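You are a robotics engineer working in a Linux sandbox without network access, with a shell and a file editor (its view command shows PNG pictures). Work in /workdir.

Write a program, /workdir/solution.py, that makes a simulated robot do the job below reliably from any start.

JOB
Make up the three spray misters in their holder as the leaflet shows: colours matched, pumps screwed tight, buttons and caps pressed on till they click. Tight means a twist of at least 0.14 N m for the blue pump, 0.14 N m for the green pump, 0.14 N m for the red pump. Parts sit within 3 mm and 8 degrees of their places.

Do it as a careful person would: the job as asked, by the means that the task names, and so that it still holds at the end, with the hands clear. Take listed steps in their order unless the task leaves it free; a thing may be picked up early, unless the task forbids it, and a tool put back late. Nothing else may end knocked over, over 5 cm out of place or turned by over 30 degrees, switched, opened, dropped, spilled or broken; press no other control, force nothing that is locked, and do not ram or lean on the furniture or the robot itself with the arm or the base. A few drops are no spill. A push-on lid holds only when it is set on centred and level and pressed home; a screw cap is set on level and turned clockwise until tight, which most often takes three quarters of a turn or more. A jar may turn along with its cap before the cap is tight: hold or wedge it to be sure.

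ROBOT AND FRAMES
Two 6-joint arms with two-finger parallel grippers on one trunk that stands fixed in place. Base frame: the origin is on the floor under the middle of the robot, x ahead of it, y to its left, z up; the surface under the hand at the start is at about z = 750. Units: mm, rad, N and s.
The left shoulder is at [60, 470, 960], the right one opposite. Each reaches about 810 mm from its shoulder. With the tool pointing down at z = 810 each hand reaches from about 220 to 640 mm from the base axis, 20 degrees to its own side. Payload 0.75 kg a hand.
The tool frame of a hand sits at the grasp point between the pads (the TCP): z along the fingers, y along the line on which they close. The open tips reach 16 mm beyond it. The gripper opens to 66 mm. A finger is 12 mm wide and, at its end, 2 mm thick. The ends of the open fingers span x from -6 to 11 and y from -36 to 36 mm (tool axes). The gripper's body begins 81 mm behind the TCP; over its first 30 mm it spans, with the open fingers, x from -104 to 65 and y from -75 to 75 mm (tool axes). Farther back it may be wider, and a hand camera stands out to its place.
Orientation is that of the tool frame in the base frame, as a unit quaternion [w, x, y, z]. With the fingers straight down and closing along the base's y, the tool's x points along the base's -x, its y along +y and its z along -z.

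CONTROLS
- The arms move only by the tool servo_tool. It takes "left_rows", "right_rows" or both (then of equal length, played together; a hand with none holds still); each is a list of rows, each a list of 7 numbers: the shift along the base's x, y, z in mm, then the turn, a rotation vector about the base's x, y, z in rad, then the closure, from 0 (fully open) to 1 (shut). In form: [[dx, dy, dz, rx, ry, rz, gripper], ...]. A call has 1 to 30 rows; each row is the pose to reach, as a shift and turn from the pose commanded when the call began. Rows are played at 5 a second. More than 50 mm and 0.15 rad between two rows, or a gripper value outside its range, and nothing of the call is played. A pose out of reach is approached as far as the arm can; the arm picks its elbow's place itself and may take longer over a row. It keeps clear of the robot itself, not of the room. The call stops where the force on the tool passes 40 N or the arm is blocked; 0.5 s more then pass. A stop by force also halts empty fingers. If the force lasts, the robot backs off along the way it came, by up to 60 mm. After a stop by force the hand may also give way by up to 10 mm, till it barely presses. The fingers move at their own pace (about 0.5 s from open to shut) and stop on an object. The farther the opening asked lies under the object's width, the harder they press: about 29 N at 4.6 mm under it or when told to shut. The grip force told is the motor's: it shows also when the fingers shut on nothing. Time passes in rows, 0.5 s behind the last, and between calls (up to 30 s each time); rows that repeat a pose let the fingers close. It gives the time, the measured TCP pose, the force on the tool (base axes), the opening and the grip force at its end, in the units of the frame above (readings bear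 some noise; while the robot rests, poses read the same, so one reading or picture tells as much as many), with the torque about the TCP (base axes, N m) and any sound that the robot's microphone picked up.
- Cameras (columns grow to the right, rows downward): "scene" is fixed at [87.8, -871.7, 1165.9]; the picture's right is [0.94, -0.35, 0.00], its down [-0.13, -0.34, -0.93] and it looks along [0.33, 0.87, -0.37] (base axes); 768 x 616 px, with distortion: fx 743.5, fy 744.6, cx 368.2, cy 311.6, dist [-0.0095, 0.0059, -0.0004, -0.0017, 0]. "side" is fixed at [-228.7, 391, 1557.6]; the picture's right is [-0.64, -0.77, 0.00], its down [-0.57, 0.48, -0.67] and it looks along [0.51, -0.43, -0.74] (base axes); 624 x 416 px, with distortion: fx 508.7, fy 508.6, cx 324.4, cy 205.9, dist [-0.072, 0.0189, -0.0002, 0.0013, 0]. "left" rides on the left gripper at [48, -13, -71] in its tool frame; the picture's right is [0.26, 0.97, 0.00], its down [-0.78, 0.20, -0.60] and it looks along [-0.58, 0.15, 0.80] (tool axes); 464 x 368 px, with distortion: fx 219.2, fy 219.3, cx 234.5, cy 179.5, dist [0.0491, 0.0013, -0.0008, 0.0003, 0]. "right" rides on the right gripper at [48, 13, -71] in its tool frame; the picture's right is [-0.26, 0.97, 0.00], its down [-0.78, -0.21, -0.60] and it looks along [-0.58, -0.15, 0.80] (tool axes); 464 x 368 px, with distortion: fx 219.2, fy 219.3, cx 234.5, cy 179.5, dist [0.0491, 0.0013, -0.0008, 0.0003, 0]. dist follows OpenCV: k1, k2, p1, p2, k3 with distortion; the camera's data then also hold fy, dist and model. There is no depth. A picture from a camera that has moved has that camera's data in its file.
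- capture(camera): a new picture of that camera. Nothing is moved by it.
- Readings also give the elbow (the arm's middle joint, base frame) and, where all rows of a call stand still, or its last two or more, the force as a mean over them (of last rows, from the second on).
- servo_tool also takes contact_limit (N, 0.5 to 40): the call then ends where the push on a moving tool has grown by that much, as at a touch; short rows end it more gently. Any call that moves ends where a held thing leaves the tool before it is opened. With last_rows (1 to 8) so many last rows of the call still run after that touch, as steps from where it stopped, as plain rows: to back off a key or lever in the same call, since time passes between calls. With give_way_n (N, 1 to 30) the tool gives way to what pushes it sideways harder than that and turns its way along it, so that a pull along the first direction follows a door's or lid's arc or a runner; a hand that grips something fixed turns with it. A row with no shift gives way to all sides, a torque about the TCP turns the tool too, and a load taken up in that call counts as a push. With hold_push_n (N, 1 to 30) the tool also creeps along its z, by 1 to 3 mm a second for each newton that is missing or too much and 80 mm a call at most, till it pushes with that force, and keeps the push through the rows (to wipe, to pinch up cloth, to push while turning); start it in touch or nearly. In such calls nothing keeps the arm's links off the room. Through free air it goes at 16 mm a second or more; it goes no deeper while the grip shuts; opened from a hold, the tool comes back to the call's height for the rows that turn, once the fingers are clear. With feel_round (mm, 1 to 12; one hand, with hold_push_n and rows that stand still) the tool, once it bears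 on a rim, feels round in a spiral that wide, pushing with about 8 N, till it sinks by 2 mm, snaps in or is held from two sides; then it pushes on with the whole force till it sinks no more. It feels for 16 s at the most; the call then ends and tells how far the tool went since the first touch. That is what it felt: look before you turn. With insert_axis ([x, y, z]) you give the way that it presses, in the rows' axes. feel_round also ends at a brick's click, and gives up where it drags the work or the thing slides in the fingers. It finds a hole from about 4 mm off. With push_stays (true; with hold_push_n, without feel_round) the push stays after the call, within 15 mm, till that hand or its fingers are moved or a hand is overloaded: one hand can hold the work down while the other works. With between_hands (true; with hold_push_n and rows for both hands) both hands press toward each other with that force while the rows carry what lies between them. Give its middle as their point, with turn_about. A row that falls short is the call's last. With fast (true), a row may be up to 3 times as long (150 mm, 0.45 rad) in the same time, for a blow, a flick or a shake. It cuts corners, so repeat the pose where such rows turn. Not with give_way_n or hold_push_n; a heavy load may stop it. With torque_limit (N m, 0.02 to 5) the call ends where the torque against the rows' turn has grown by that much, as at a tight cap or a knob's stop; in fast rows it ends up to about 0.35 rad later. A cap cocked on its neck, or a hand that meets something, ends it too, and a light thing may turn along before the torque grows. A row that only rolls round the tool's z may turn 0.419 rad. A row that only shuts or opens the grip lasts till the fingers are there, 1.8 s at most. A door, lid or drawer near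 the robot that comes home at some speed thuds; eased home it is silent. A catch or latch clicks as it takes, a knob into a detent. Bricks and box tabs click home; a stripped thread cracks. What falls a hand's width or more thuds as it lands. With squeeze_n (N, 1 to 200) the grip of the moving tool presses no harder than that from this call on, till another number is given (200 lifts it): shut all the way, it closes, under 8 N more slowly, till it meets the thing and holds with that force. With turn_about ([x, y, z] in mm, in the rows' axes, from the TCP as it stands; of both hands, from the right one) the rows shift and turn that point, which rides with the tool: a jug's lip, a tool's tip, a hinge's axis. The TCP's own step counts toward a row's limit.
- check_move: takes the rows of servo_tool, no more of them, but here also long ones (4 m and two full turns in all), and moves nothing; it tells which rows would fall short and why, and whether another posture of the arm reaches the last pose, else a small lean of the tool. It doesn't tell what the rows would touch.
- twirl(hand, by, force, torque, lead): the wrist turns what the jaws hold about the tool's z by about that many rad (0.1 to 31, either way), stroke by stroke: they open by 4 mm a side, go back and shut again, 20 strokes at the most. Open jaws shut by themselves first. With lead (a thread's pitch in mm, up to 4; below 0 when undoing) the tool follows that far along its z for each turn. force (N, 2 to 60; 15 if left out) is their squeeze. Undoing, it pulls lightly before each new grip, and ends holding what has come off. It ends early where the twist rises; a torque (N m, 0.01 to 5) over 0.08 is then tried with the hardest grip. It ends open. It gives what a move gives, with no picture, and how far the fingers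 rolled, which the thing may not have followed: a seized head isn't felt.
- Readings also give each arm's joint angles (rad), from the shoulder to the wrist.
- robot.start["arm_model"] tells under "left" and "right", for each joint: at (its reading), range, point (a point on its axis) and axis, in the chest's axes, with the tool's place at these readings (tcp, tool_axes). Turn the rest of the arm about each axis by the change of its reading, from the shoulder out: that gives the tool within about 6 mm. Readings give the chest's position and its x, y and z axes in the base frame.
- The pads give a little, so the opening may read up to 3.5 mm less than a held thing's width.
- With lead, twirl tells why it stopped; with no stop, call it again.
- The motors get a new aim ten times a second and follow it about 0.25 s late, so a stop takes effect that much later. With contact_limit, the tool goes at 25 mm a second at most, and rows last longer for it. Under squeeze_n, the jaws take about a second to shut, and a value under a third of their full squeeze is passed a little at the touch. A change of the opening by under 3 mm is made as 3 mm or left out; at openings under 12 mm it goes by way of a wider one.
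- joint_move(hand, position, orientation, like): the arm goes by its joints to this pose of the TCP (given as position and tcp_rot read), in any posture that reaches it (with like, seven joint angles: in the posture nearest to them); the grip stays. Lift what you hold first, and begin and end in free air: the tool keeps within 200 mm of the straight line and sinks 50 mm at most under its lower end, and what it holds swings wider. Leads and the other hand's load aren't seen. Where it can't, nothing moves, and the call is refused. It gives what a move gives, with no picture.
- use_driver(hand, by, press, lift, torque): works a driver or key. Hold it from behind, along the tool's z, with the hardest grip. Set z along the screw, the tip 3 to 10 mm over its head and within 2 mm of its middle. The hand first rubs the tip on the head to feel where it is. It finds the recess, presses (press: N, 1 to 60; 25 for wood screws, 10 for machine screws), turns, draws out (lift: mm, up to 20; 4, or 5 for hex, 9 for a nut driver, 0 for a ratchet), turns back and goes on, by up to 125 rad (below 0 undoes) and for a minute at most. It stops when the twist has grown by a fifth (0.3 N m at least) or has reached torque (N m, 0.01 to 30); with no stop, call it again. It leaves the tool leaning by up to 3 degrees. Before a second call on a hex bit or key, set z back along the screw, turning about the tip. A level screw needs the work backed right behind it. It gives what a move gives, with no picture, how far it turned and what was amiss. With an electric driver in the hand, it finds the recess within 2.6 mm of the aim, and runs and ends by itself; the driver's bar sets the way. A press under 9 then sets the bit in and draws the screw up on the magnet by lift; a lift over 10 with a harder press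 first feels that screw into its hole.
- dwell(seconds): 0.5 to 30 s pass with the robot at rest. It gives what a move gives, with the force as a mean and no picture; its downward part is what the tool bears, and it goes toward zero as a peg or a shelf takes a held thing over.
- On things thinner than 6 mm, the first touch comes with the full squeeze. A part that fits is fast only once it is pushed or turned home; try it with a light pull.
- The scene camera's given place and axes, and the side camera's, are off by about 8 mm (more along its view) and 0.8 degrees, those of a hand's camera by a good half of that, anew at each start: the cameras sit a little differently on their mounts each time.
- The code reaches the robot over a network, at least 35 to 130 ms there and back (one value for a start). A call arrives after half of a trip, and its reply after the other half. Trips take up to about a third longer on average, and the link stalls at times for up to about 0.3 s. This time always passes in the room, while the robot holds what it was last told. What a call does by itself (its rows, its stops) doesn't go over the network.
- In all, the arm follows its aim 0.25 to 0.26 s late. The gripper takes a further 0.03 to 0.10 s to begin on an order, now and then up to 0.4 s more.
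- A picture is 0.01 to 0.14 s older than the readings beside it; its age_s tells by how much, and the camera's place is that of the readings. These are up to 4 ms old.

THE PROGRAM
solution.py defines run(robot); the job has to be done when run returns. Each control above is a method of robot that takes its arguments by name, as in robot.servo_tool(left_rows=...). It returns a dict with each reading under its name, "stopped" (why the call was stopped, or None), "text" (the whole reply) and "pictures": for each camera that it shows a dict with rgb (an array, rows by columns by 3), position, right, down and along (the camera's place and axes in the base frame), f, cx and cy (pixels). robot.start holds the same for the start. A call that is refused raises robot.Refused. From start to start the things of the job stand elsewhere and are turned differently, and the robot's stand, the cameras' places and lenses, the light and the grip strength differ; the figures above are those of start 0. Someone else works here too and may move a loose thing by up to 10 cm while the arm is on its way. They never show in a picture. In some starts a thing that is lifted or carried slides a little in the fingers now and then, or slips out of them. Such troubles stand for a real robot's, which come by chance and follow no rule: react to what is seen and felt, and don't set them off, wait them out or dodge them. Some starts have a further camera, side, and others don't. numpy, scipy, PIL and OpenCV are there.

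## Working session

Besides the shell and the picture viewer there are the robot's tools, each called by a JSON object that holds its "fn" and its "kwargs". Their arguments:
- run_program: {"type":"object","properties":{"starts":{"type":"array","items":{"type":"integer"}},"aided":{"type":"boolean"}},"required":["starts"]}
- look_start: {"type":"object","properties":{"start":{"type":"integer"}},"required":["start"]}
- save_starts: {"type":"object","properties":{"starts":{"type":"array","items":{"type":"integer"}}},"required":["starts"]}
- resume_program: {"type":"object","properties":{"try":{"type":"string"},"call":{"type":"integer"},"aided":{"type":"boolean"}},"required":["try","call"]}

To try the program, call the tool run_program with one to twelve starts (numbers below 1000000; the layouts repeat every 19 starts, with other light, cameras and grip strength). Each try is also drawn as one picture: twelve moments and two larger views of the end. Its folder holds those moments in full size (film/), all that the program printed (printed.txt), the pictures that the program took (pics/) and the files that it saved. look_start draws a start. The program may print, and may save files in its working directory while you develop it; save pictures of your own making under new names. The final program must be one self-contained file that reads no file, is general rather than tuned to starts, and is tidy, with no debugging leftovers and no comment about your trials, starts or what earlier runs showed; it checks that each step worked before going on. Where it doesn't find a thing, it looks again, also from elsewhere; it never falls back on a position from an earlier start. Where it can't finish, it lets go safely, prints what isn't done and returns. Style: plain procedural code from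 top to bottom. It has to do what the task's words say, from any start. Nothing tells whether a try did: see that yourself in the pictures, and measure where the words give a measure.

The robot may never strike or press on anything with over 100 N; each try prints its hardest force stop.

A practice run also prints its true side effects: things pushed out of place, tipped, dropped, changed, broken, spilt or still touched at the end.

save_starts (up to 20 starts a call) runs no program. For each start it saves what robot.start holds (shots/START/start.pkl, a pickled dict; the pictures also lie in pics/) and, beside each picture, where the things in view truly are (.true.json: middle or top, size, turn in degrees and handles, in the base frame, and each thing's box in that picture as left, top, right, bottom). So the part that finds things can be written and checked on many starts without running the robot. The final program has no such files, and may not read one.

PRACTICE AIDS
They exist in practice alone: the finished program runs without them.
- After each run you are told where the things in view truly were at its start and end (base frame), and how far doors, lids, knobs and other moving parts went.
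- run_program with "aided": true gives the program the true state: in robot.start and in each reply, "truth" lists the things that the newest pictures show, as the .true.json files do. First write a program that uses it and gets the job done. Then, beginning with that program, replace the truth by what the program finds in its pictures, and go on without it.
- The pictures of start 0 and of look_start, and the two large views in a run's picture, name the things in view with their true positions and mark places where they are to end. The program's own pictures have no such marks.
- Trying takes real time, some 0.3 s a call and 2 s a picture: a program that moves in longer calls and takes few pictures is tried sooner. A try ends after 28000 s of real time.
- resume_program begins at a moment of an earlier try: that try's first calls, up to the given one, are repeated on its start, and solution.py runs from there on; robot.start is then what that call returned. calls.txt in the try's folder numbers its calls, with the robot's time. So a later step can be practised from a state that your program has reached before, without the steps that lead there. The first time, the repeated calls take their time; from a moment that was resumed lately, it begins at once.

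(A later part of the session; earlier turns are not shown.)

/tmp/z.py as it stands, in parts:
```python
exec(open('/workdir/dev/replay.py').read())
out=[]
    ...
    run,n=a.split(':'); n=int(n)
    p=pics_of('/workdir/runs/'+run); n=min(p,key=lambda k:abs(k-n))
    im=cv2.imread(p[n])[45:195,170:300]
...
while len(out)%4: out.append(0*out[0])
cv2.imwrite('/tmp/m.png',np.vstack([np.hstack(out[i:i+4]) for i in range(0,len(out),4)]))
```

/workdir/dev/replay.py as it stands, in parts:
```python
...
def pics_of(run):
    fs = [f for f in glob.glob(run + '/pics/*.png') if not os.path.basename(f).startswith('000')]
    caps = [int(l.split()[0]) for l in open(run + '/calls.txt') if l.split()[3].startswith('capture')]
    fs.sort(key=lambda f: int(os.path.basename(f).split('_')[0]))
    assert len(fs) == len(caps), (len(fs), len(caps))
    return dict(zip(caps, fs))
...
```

```bash
cd /workdir && cat /tmp/z.py; cat dev/off.py; diff src_v2/a_geo.py src/a_geo.py; cat > /tmp/z2.py <<'E'
exec(open('/workdir/dev/replay.py').read())
ims=[]
for a in sys.argv[1:]:
    r,n=a.split(':'); run='/workdir/runs/'+r; f=pics_of(run)[int(n)]
    im=cv2.imread(f); right='right' in f
    cx=232+(-10 if right else 10); cy=188
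    c=im[cy-50:cy+50,cx-50:cx+50]
    c=(255*np.clip(c/np.percentile(c,99.5),0,1)**.9).astype('uint8')
    c=cv2.resize(c,None,fx=4,fy=4,interpolation=cv2.INTER_CUBIC); cv2.putText(c,a,(5,15),0,.5,(0,255,0),1); ims.append(c)
while len(ims)%4: ims.append(0*ims[0])
cv2.imwrite('/tmp/m.png',np.vstack([np.hstack(ims[i:i+4]) for i in range(0,len(ims),4)]))
E
OMP_NUM_THREADS=1 python /tmp/z2.py 017_start19:{1107,1112,1117,1119,1121,1124,1128,1132,1141,1031,1038,1101}
```

```text
exec(open('/workdir/dev/replay.py').read())
out=[]
for a in sys.argv[1:]:
    run,n=a.split(':'); n=int(n)
    p=pics_of('/workdir/runs/'+run); n=min(p,key=lambda k:abs(k-n))
    im=cv2.imread(p[n])[45:195,170:300]
    im=cv2.resize((255*(im/255)**.8).astype('uint8'),None,fx=3.3,fy=3.3,interpolation=cv2.INTER_CUBIC)
    cv2.putText(im,str(n),(5,20),0,.6,(0,255,255),2); out.append(im)
while len(out)%4: out.append(0*out[0])
cv2.imwrite('/tmp/m.png',np.vstack([np.hstack(out[i:i+4]) for i in range(0,len(out),4)]))
import pickle,sys,glob
src=''.join(open(f).read() for f in sorted(glob.glob('/workdir/src/[a-z]_*.py')))+open('/workdir/dev/common.py').read()
exec(src)
class Fake:
    Refused=Exception
    def __init__(s,i): s.start=pickle.load(open(f'/workdir/shots/{i}/start.pkl','rb'))
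18c18
< HOLDER_SIZE, POCKET_SIZE, LABEL_SIZE = (310., 100., 34.), (51.2, 41.2), (72.2, 20.2)
---
> HOLDER_SIZE, POCKET_SIZE, LABEL_SIZE = (310., 100., 34.), (51.2, 41.4), (72., 20.)
20c20
< BOTTLE_HALF, BOTTLE_CORNER, SLEEVE = (24.2, 19.2), 6.8, (7.8, 78.3)
---
> BOTTLE_HALF, BOTTLE_CORNER, SLEEVE = (24.1, 19.1), 6.7, (7.8, 78.3)
22,25c22,27
< # The round bodies of each part as (radius, foot, top), and its bore.
< DRUMS = dict(bottle=[(12., 94., 120.)], ring=[(17.75, 0., 7.3)], tube=[(2.2, 0., 96.), (7.4, 96., 112.5), (11.5, 112.5, 114.5)],
<              pump=[(15., 0., 18.2), (10.1, 18.2, 26.8), (2., 26.8, 36.7)], button=[(6.8, 0., 14.5)], cap=[(11., 0., 29.)])
< BORE = dict(bottle=9.15, ring=12.6, tube=6.25)
---
> # The round bodies of each part as (radius, foot, top, chamfer at the top), and its bore.
> DRUMS = dict(bottle=[(11.9, 94., 120., 0.)], ring=[(17.5, 0., 9.5, .7)],
>              tube=[(2.1, 0., 96., 0.), (7.4, 96., 112.5, 0.), (11.5, 112.5, 114.5, 0.)],
>              pump=[(15., 0., 19., 1.3), (9.9, 19., 26.8, .3), (2., 26.8, 36.7, 0.)],
>              button=[(7., 0., 14.5, .3)], cap=[(11., 0., 29., 0.)])
> BORE = dict(bottle=9.15, ring=12.75, tube=6.25)
```

View /tmp/m.png

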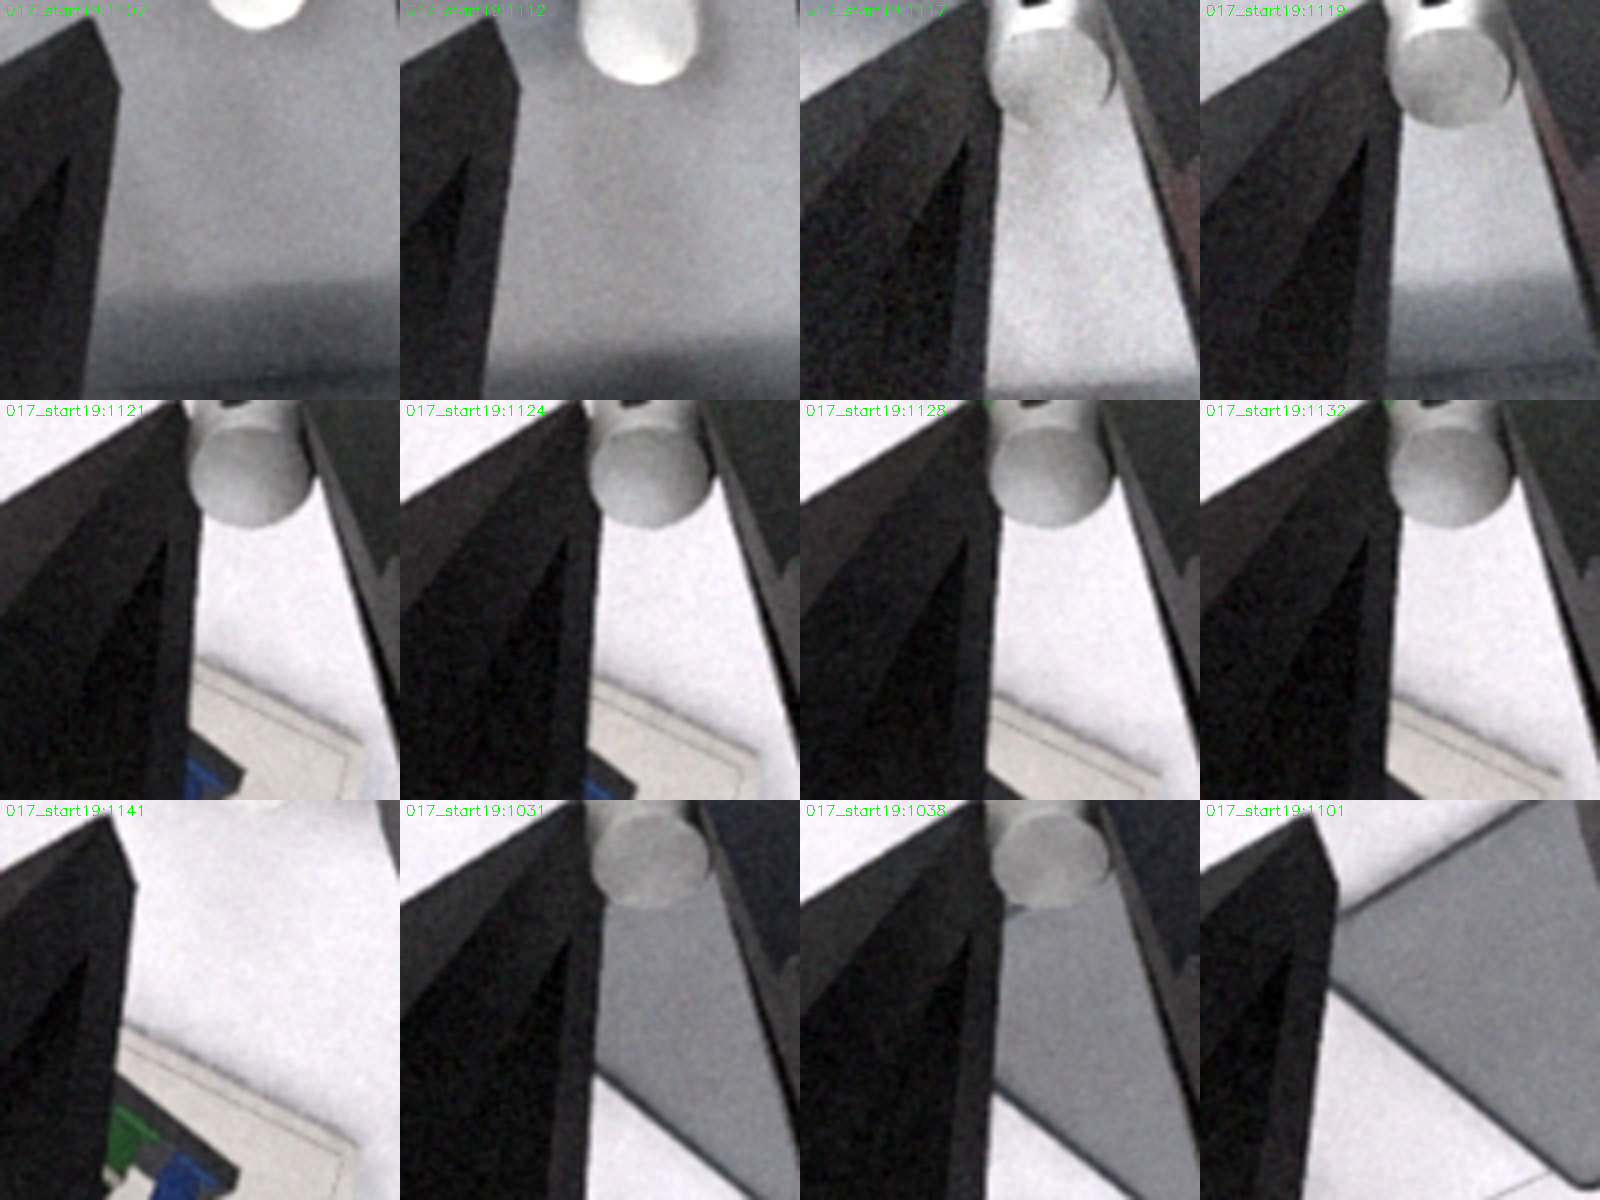

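```bash
cd /workdir && sed -i 's/cy=188/cy=130/; s/cx=232+(-10 if right else 10)/cx=232/' /tmp/z2.py && OMP_NUM_THREADS=1 python /tmp/z2.py 017_start19:{1107,1112,1117,1119,1121,1124,1128,1132,1141,1031,1038,1101}
```

```text
(no output)
```

View /tmp/m.png

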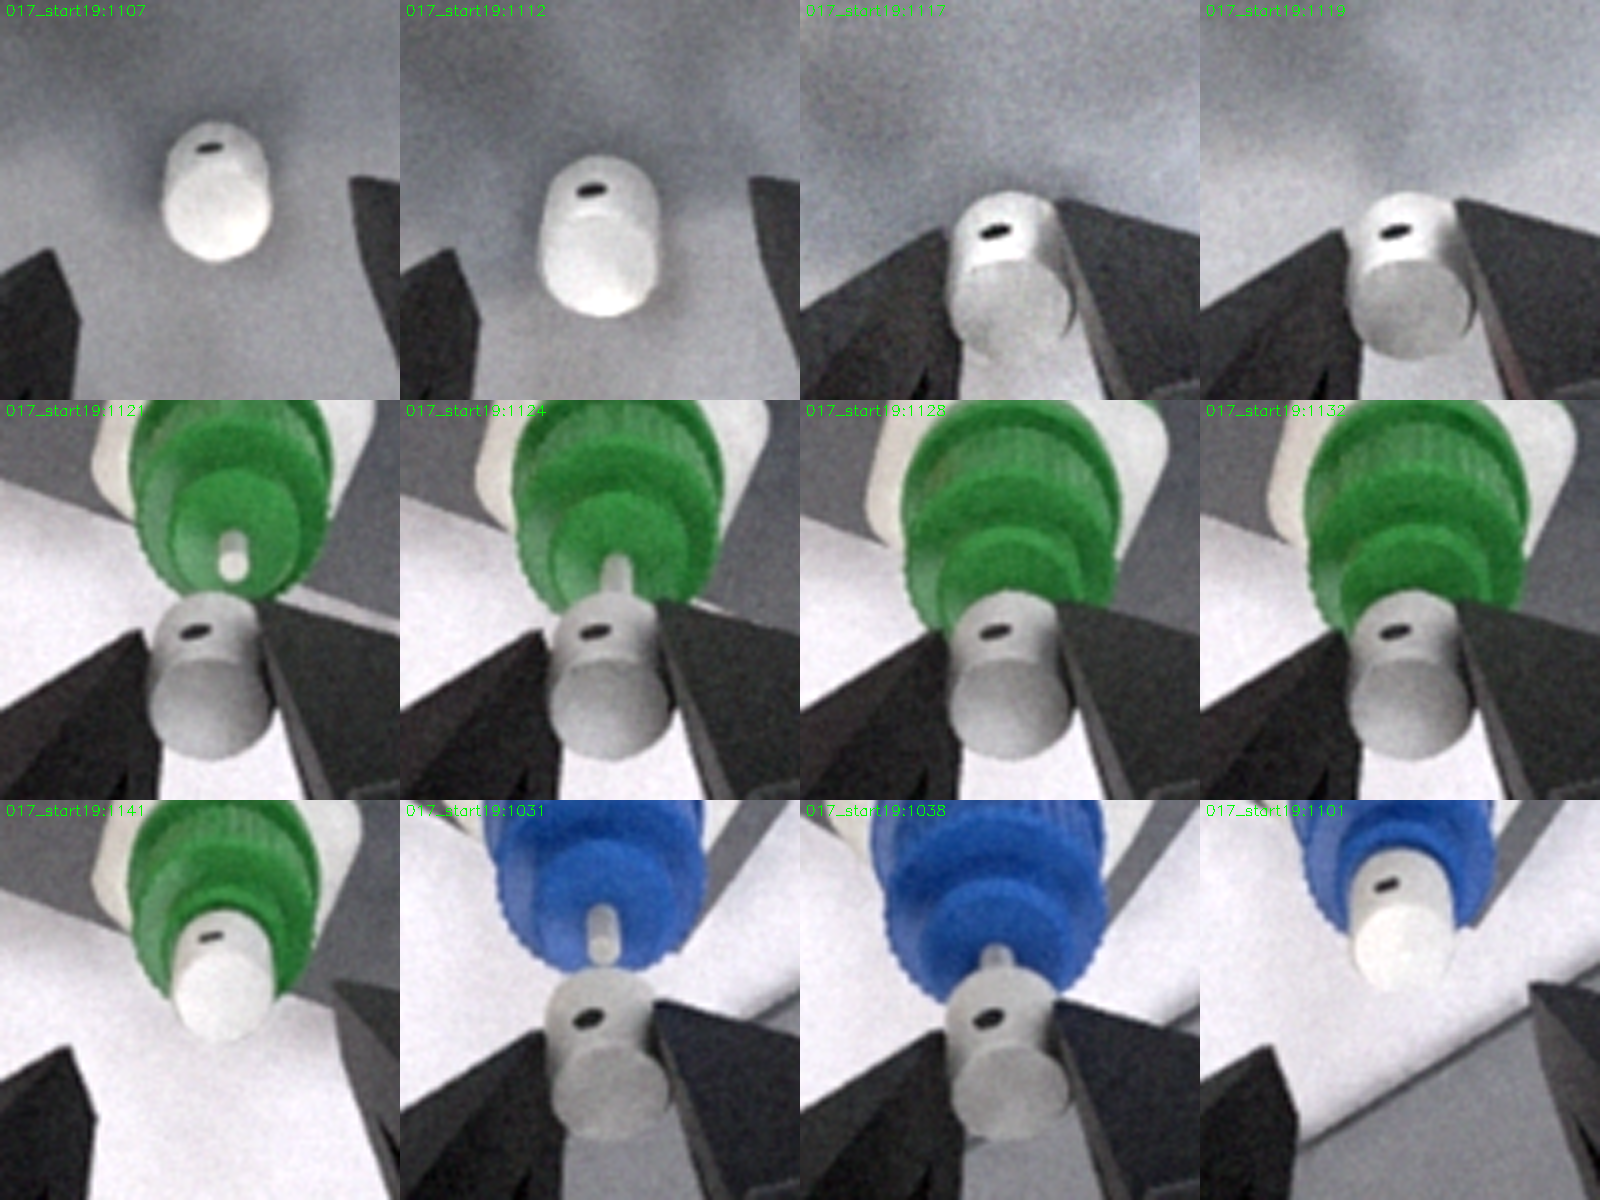

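```bash
cd /workdir && ls; ls shots | head -30; python - <<'E'
import cv2,numpy as np,json
im=cv2.imread('/workdir/shots/0/pics/000_scene.png') if __import__('os').path.exists('/workdir/shots/0/pics/000_scene.png') else None
print(None if im is None else im.shape)
import glob; print(glob.glob('/workdir/shots/0/*'),glob.glob('/workdir/shots/0/pics/*'))
E
```

```text
an1.py
an2.py
ba.py
ba0.pkl
ba1.pkl
ba2.py
ba3.py
build.sh
dev
e0.py
ffit.pkl
ffit.py
ke.py
ke2.py
kin.py
mont.py
ov.py
pics
plot.py
runs
shots
solution.py
src
src_v1
src_v2
start0
top.py
tr.py
v
vis.py
vis0.py
0
1
10
11
12
13
14
15
16
17
18
2
3
4
5
6
7
8
9
(616, 768, 3)
['/workdir/shots/0/start.pkl', '/workdir/shots/0/pics'] ['/workdir/shots/0/pics/000_scene.png', '/workdir/shots/0/pics/000_left.json', '/workdir/shots/0/pics/000_left.png', '/workdir/shots/0/pics/000_side.true.json', '/workdir/shots/0/pics/000_scene.json', '/workdir/shots/0/pics/000_scene.true.json', '/workdir/shots/0/pics/000_right.true.json', '/workdir/shots/0/pics/000_right.png', '/workdir/shots/0/pics/000_left.true.json', '/workdir/shots/0/pics/000_side.json', '/workdir/shots/0/pics/000_right.json', '/workdir/shots/0/pics/000_side.png']
```

```bash
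cd /workdir && python - <<'E'
import cv2,numpy as np,json
ims=[]
for s in (0,4):
    im=cv2.imread(f'/workdir/shots/{s}/pics/000_scene.png')[110:420,370:720]
    ims.append(cv2.resize((255*(im/255)**.7).astype('uint8'),None,fx=2.4,fy=2.4,interpolation=cv2.INTER_CUBIC))
cv2.imwrite('/tmp/m.png',np.hstack(ims))
j=json.load(open('/workdir/shots/0/pics/000_scene.true.json'))
print(j.keys() if isinstance(j,dict) else len(j))
for t in (j['things'] if isinstance(j,dict) else j): print({k:v for k,v in t.items() if k not in('box',)})
print({k:v for k,v in j.items() if k!='things'} if isinstance(j,dict) else '')
E
ls v | head -50
```

```text
dict_keys(['time_s', 'things'])
{'name': 'bottle holder', 'centre': [334.0, -25.0, 767.0], 'size': [310.0, 100.0, 34.0], 'yaw': -71.0, 'tilt': 0, 'foot_top_z': [750.0, 784.0]}
{'name': 'blue bottle', 'centre': [417.0, 226.0, 814.0], 'size': [48.0, 38.0, 120.0], 'yaw': -85.0, 'tilt': 0, 'foot_top_z': [754.0, 874.0]}
{'name': 'blue neck ring', 'centre': [322.0, 308.0, 758.0], 'size': [36.0, 36.0, 9.0], 'yaw': -93.0, 'tilt': 0, 'foot_top_z': [754.0, 763.0]}
{'name': 'dip tube', 'centre': [437.0, -297.0, 818.0], 'size': [23.0, 23.0, 115.0], 'yaw': -89.0, 'tilt': 0, 'foot_top_z': [760.0, 875.0]}
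{'name': 'green bottle', 'centre': [426.0, 378.0, 814.0], 'size': [48.0, 38.0, 120.0], 'yaw': -99.0, 'tilt': 0, 'foot_top_z': [754.0, 874.0]}
{'name': 'green neck ring', 'centre': [318.0, 238.0, 758.0], 'size': [36.0, 36.0, 9.0], 'yaw': -93.0, 'tilt': 0, 'foot_top_z': [754.0, 763.0]}
{'name': 'dip tube', 'centre': [439.0, -357.0, 818.0], 'size': [23.0, 23.0, 115.0], 'yaw': -89.0, 'tilt': 0, 'foot_top_z': [760.0, 875.0]}
{'name': 'red bottle', 'centre': [422.0, 302.0, 814.0], 'size': [48.0, 38.0, 120.0], 'yaw': -90.0, 'tilt': 0, 'foot_top_z': [754.0, 874.0]}
{'name': 'red neck ring', 'centre': [326.0, 378.0, 758.0], 'size': [36.0, 36.0, 9.0], 'yaw': -93.0, 'tilt': 0, 'foot_top_z': [754.0, 763.0]}
{'name': 'dip tube', 'centre': [440.0, -417.0, 818.0], 'size': [23.0, 23.0, 115.0], 'yaw': -89.0, 'tilt': 0, 'foot_top_z': [760.0, 875.0]}
{'name': 'blue pump', 'centre': [382.0, -289.0, 772.0], 'size': [30.0, 30.0, 37.0], 'yaw': -89.0, 'tilt': 0, 'foot_top_z': [754.0, 791.0]}
{'name': 'spray button', 'centre': [334.0, -290.0, 761.0], 'size': [14.0, 14.0, 15.0], 'yaw': -89.0, 'tilt': 0, 'foot_top_z': [754.0, 769.0]}
{'name': 'dust cap', 'centre': [290.0, -313.0, 769.0], 'size': [24.0, 24.0, 30.0], 'yaw': -89.0, 'tilt': 0, 'foot_top_z': [754.0, 783.0]}
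{'name': 'green pump', 'centre': [385.0, -428.0, 772.0], 'size': [30.0, 30.0, 37.0], 'yaw': -89.0, 'tilt': 0, 'foot_top_z': [754.0, 791.0]}
{'name': 'spray button', 'centre': [335.0, -350.0, 761.0], 'size': [14.0, 14.0, 15.0], 'yaw': -89.0, 'tilt': 0, 'foot_top_z': [754.0, 769.0]}
{'name': 'dust cap', 'centre': [292.0, -373.0, 769.0], 'size': [24.0, 24.0, 30.0], 'yaw': -89.0, 'tilt': 0, 'foot_top_z': [754.0, 783.0]}
{'time_s': 0.0}
a.png
b.png
bias10.txt
bias13.txt
bias8.txt
leaf0.png
sc0.png
sc12.png
sc18.png
sc6.png
```

View /tmp/m.png

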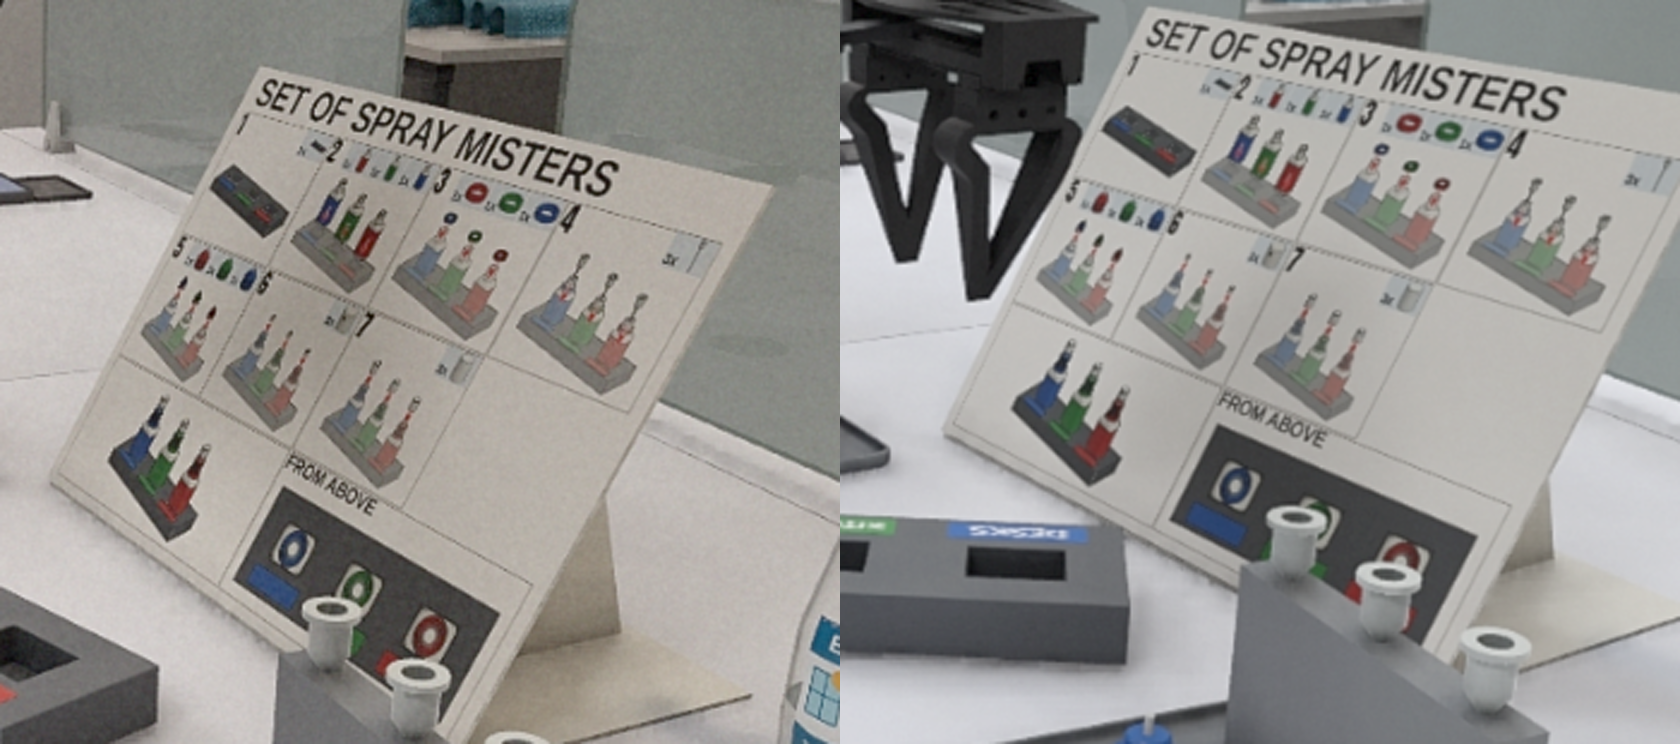

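```bash
cd /workdir && ls runs/017_start15/film; python - <<'E'
import cv2,numpy as np,glob
fs=sorted(glob.glob('/workdir/runs/017_start15/film/*'))
for f in fs[-3:]: print(f,cv2.imread(f).shape)
E
```

```text
00_0s.png
01_71s.png
02_118s.png
03_240s.png
04_366s.png
05_616s.png
06_760s.png
07_1040s.png
08_1319s.png
09_1847s.png
10_2161s.png
11_2423s.png
/workdir/runs/017_start15/film/09_1847s.png (400, 640, 3)
/workdir/runs/017_start15/film/10_2161s.png (400, 640, 3)
/workdir/runs/017_start15/film/11_2423s.png (400, 640, 3)
```

View /workdir/runs/017_start15/film.png

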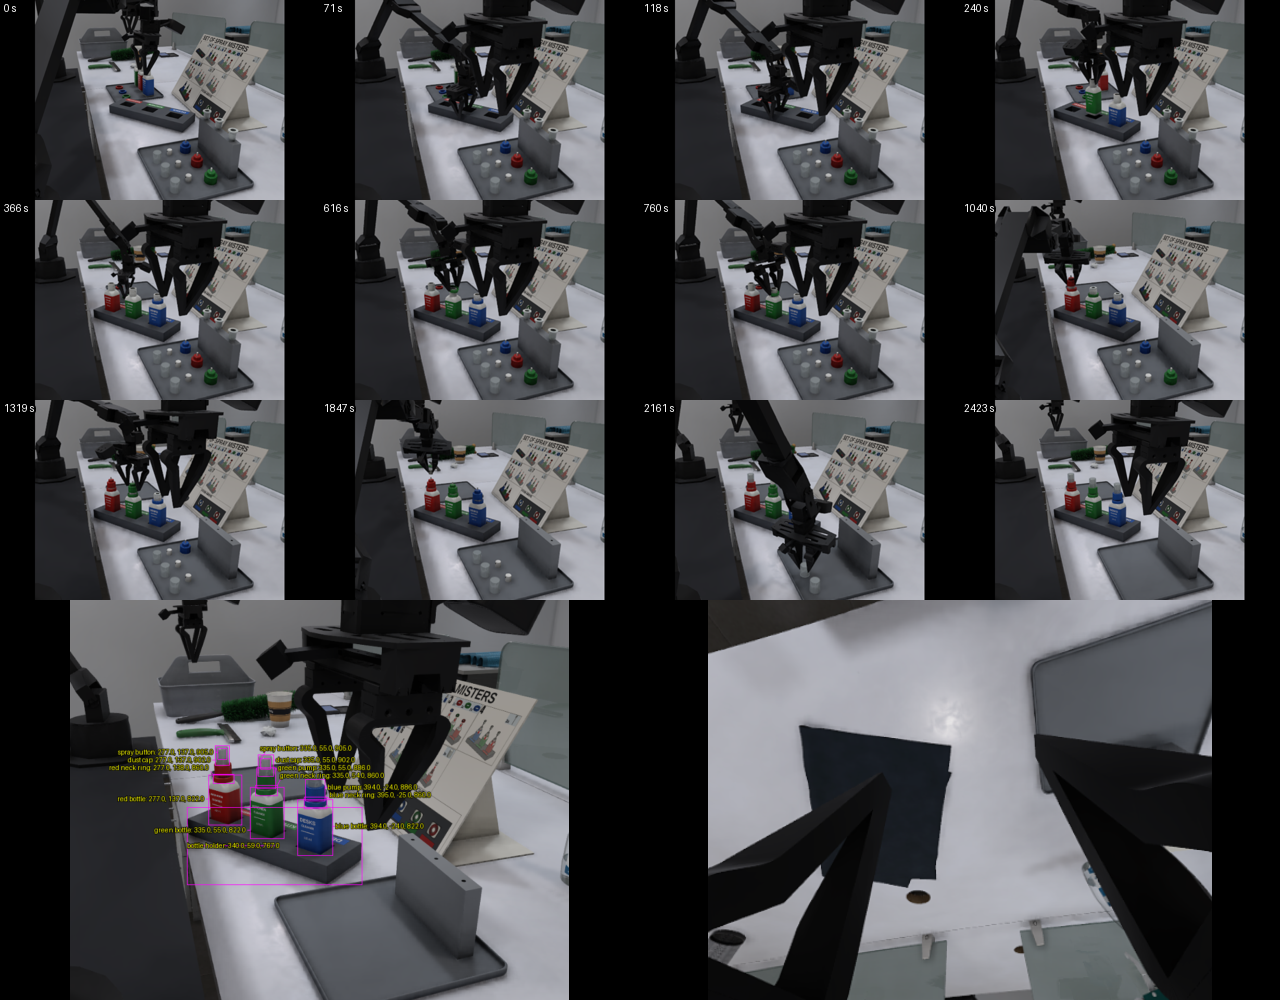

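```bash
cd /workdir && awk -F'[][]' '$2>=354 && $2<=460' runs/017_start15/log.txt | grep -v "  step" | cut -c1-200; cat dev/t_drag.py dev/t_lay.py
```

```text
[354] gap 34.3
[355] look l [372.9 320.3 772.5] rinG:0.73 gap 34.3 held p=[1.9 0.  8.5] ax=[-0.8 -0.1]
[357] look l [372.  320.2 798. ] rinG:0.79 gap 34.3 held p=[ 2.3 -0.1  8. ] ax=[-1.2 -0.2]
[359] look l [337.4  54.2 919.4] rinG:0.98 botG:0.89 botB:0.95 rinB:0.98 gap 34.3 held p=[ 2.4 -0.1  7.9] ax=[-1.1 -0.4]
[361] look l [344.1  58.3 911.9] rinG:0.90 botG:0.93 botB:0.98 rinB:0.98 gap 34.3 held p=[ 2.4 -0.1  7.9] ax=[-1.2 -0.5]
[365] look l [343.3  56.3 902.9] rinG:0.88 botG:0.96 botB:0.98 rinB:0.95 gap 34.3 held p=[ 2.4 -0.2  7.8] ax=[-1.4 -0.5]
[370] look l [344.1  55.7 898.4] rinG:0.88 botG:0.93 botB:0.95 rinB:0.95 gap 34.3 held p=[ 2.5 -0.2  7.7] ax=[-1.6 -0.5]
[374] LOWERED rinG 20.8 [ 1.9 -1.8 11.4]
[379] TRUTH green neck ring [336.  54. 885.] 1 -> [336.  55. 903.] 20
[379] look l [344.1  56.9 916. ] rinG:0.38 botG:0.93 botB:0.98 rinB:0.95 gap 34.3 held p=[ 2.5 -0.2  7.7] ax=[-1.6 -0.5]
[383] look l [342.9  57.  908. ] rinG:0.40 botG:0.93 botB:0.95 rinB:0.93 gap 34.3 held p=[ 2.5 -0.2  7.7] ax=[-1.6 -0.5]
[390] look l [343.5  56.5 902.9] rinG:0.27 botG:0.93 botB:0.94 rinB:0.95 gap 34.3 held p=[ 2.5 -0.2  7.7] ax=[-1.6 -0.5]
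[395] look l [343.1  58.2 898.7] rinG:0.45 botG:0.96 botB:0.94 rinB:0.95 gap 34.3 held p=[ 2.5 -0.2  7.7] ax=[-1.6 -0.5]
[400] LOWERED rinG 19.6 [ 0.2 -2.   9.7]
[405] look l [345.7  56.1 914.9] rinG:0.44 botG:0.93 botB:0.98 rinB:0.98 gap 34.3 held p=[ 2.5 -0.2  7.7] ax=[-1.6 -0.5]
[409] look l [342.6  58.2 908.1] rinG:0.44 botG:0.93 botB:0.96 rinB:0.93 gap 34.3 held p=[ 2.5 -0.2  7.7] ax=[-1.6 -0.5]
[415] look l [343.3  56.8 902.2] rinG:0.48 botG:0.93 botB:0.97 rinB:0.93 gap 34.3 held p=[ 2.5 -0.2  7.7] ax=[-1.6 -0.5]
[420] look l [343.6  56.7 899.5] rinG:0.40 botG:0.96 botB:0.97 rinB:0.95 gap 34.3 held p=[ 2.5 -0.2  7.7] ax=[-1.6 -0.5]
[425] LOWERED rinG 19.2 [-1.1  2.7  9.1]
[430] look l [346.1  53.5 914.2] rinG:0.67 botG:0.94 botB:0.97 rinB:0.91 gap 34.3 held p=[ 1.5 -0.   8.7] ax=[-12.9  -0.7]
[433] look l [343.4  57.5 911.5] rinG:0.75 botG:0.96 botB:0.97 rinB:0.95 gap 34.3 held p=[ 1.6 -0.1  8.1] ax=[-14.1  -0.7]
[440] look l [343.3  59.1 902.5] rinG:0.73 botG:0.96 botB:0.98 rinB:0.95 gap 34.3 held p=[ 1.6 -0.1  7.8] ax=[-14.7  -0.6]
[446] look l [343.2  58.  899.4] rinG:0.68 botG:0.96 botB:0.98 rinB:0.93 gap 34.3 held p=[ 1.6 -0.1  7.3] ax=[-15.9  -0.6]
[453] LOWERED rinG 20.1 [-0.9  0.8 11.3]
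[458] TRUTH green neck ring [336.  55. 886.] 8 -> [337.  55. 904.] 23
[458] look l [343.5  60.  916.2] rinG:0.17 botG:0.97 botB:0.97 rinB:0.95 gap 34.0 held p=[ 1.6 -0.1  7.3] ax=[-15.9  -0.6]
exec(open('/workdir/dev/off.py').read())
DEV.log=sys.stdout
ims=[]
for d in sys.argv[1:]:
    w=restore(Fake(0),f'/workdir/runs/{d}/ck_survey.pkl'); t=time.time()
    if not hasattr(w,'trays'): w.trays={k:np.mean(v,0) for k,v in w.homes.items() if v}; w.first_place=holder_place(w)
    room,edge=free_table(w)
    im=cv2.merge([np.clip(128+room*4,0,255).astype('uint8')]*3); im[...,2][room<0]=160
    im=cv2.resize(im,None,fx=3,fy=3,interpolation=cv2.INTER_NEAREST)
    for cost,col in (cost_for_work,(0,160,0)),(cost_for_leaving,(255,0,0)):
      for it in range(5):
        c=cost(w,holder_place(w)[None])[0]
        way=plan_way(w,cost) if c>=100 else []
        hold=plan_hold(w,way) if len(way) else None
        print(d,cost.__name__,holder_place(w)*[1,1,57.3],round(c),len(way),hold and (hold[0].name,hold[1][:3,3],hold[3]),'edge',edge,round(time.time()-t,1),[np.linalg.norm(pockets_at(holder_place(w)[None])[0]-h.shoulder[:2],axis=1).round().tolist() for h in w.hands])
        if not hold: break
        for p in [way[0],*way[:hold[3]][:0:-4]]:
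            P=apply(holder_pose(p),[[-155,-50,0],[155,-50,0],[155,50,0],[-155,50,0]])
            if cost is cost_for_work or (p==way[hold[3]-1]).all(): cv2.polylines(im,[(((P[:,:2]-GRID[0,0,:2])/5+.5)*3)[:,::-1].round().astype('int32')],True,col,1)
        w.holder.T=holder_pose(way[hold[3]-1])
    ims.append(np.ascontiguousarray(im[::-1,::-1])); cv2.putText(ims[-1],d,(5,15),0,.5,(0,255,255))
while len(ims)%3: ims.append(ims[0]*0)
cv2.imwrite('/workdir/v/a.png',np.vstack([np.hstack(ims[i:i+3]) for i in range(0,len(ims),3)]))
exec(open('/workdir/dev/off.py').read())
import json
for i in range(19):
    th={}
    for f in glob.glob(f'/workdir/shots/{i}/pics/*.true.json'):
        for t in json.load(open(f))['things']: th.setdefault(t['name'],[]).append(t)
    h=th['bottle holder'][0]; T=pose(h['centre'],rot(np.radians(h['yaw'])*UP))
    P=apply(T,[(x,5,0) for x in (-100,0,100)])[:,:2]
    L=np.linalg.norm(P-[60,470],axis=1); R=np.linalg.norm(P-[60,-470],axis=1)
    far=lambda ks,s:max(np.linalg.norm(np.array(t['centre'][:2])-s) for k,v in th.items() if any(x in k for x in ks) and 'holder' not in k for t in v)
    mid=lambda k0:np.mean([t['centre'][:2] for k,v in th.items() if k.endswith(k0) for t in v],0).round()
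    print(i,h['centre'][:2],h['yaw'],'L',L.round(),'R',R.round(),'need',np.minimum(L,R).max().round(),'| botL',round(far(['bottle'],[60,470])),'tubR',round(far(['tube'],[60,-470])),mid('bottle'),mid('pump'))
```

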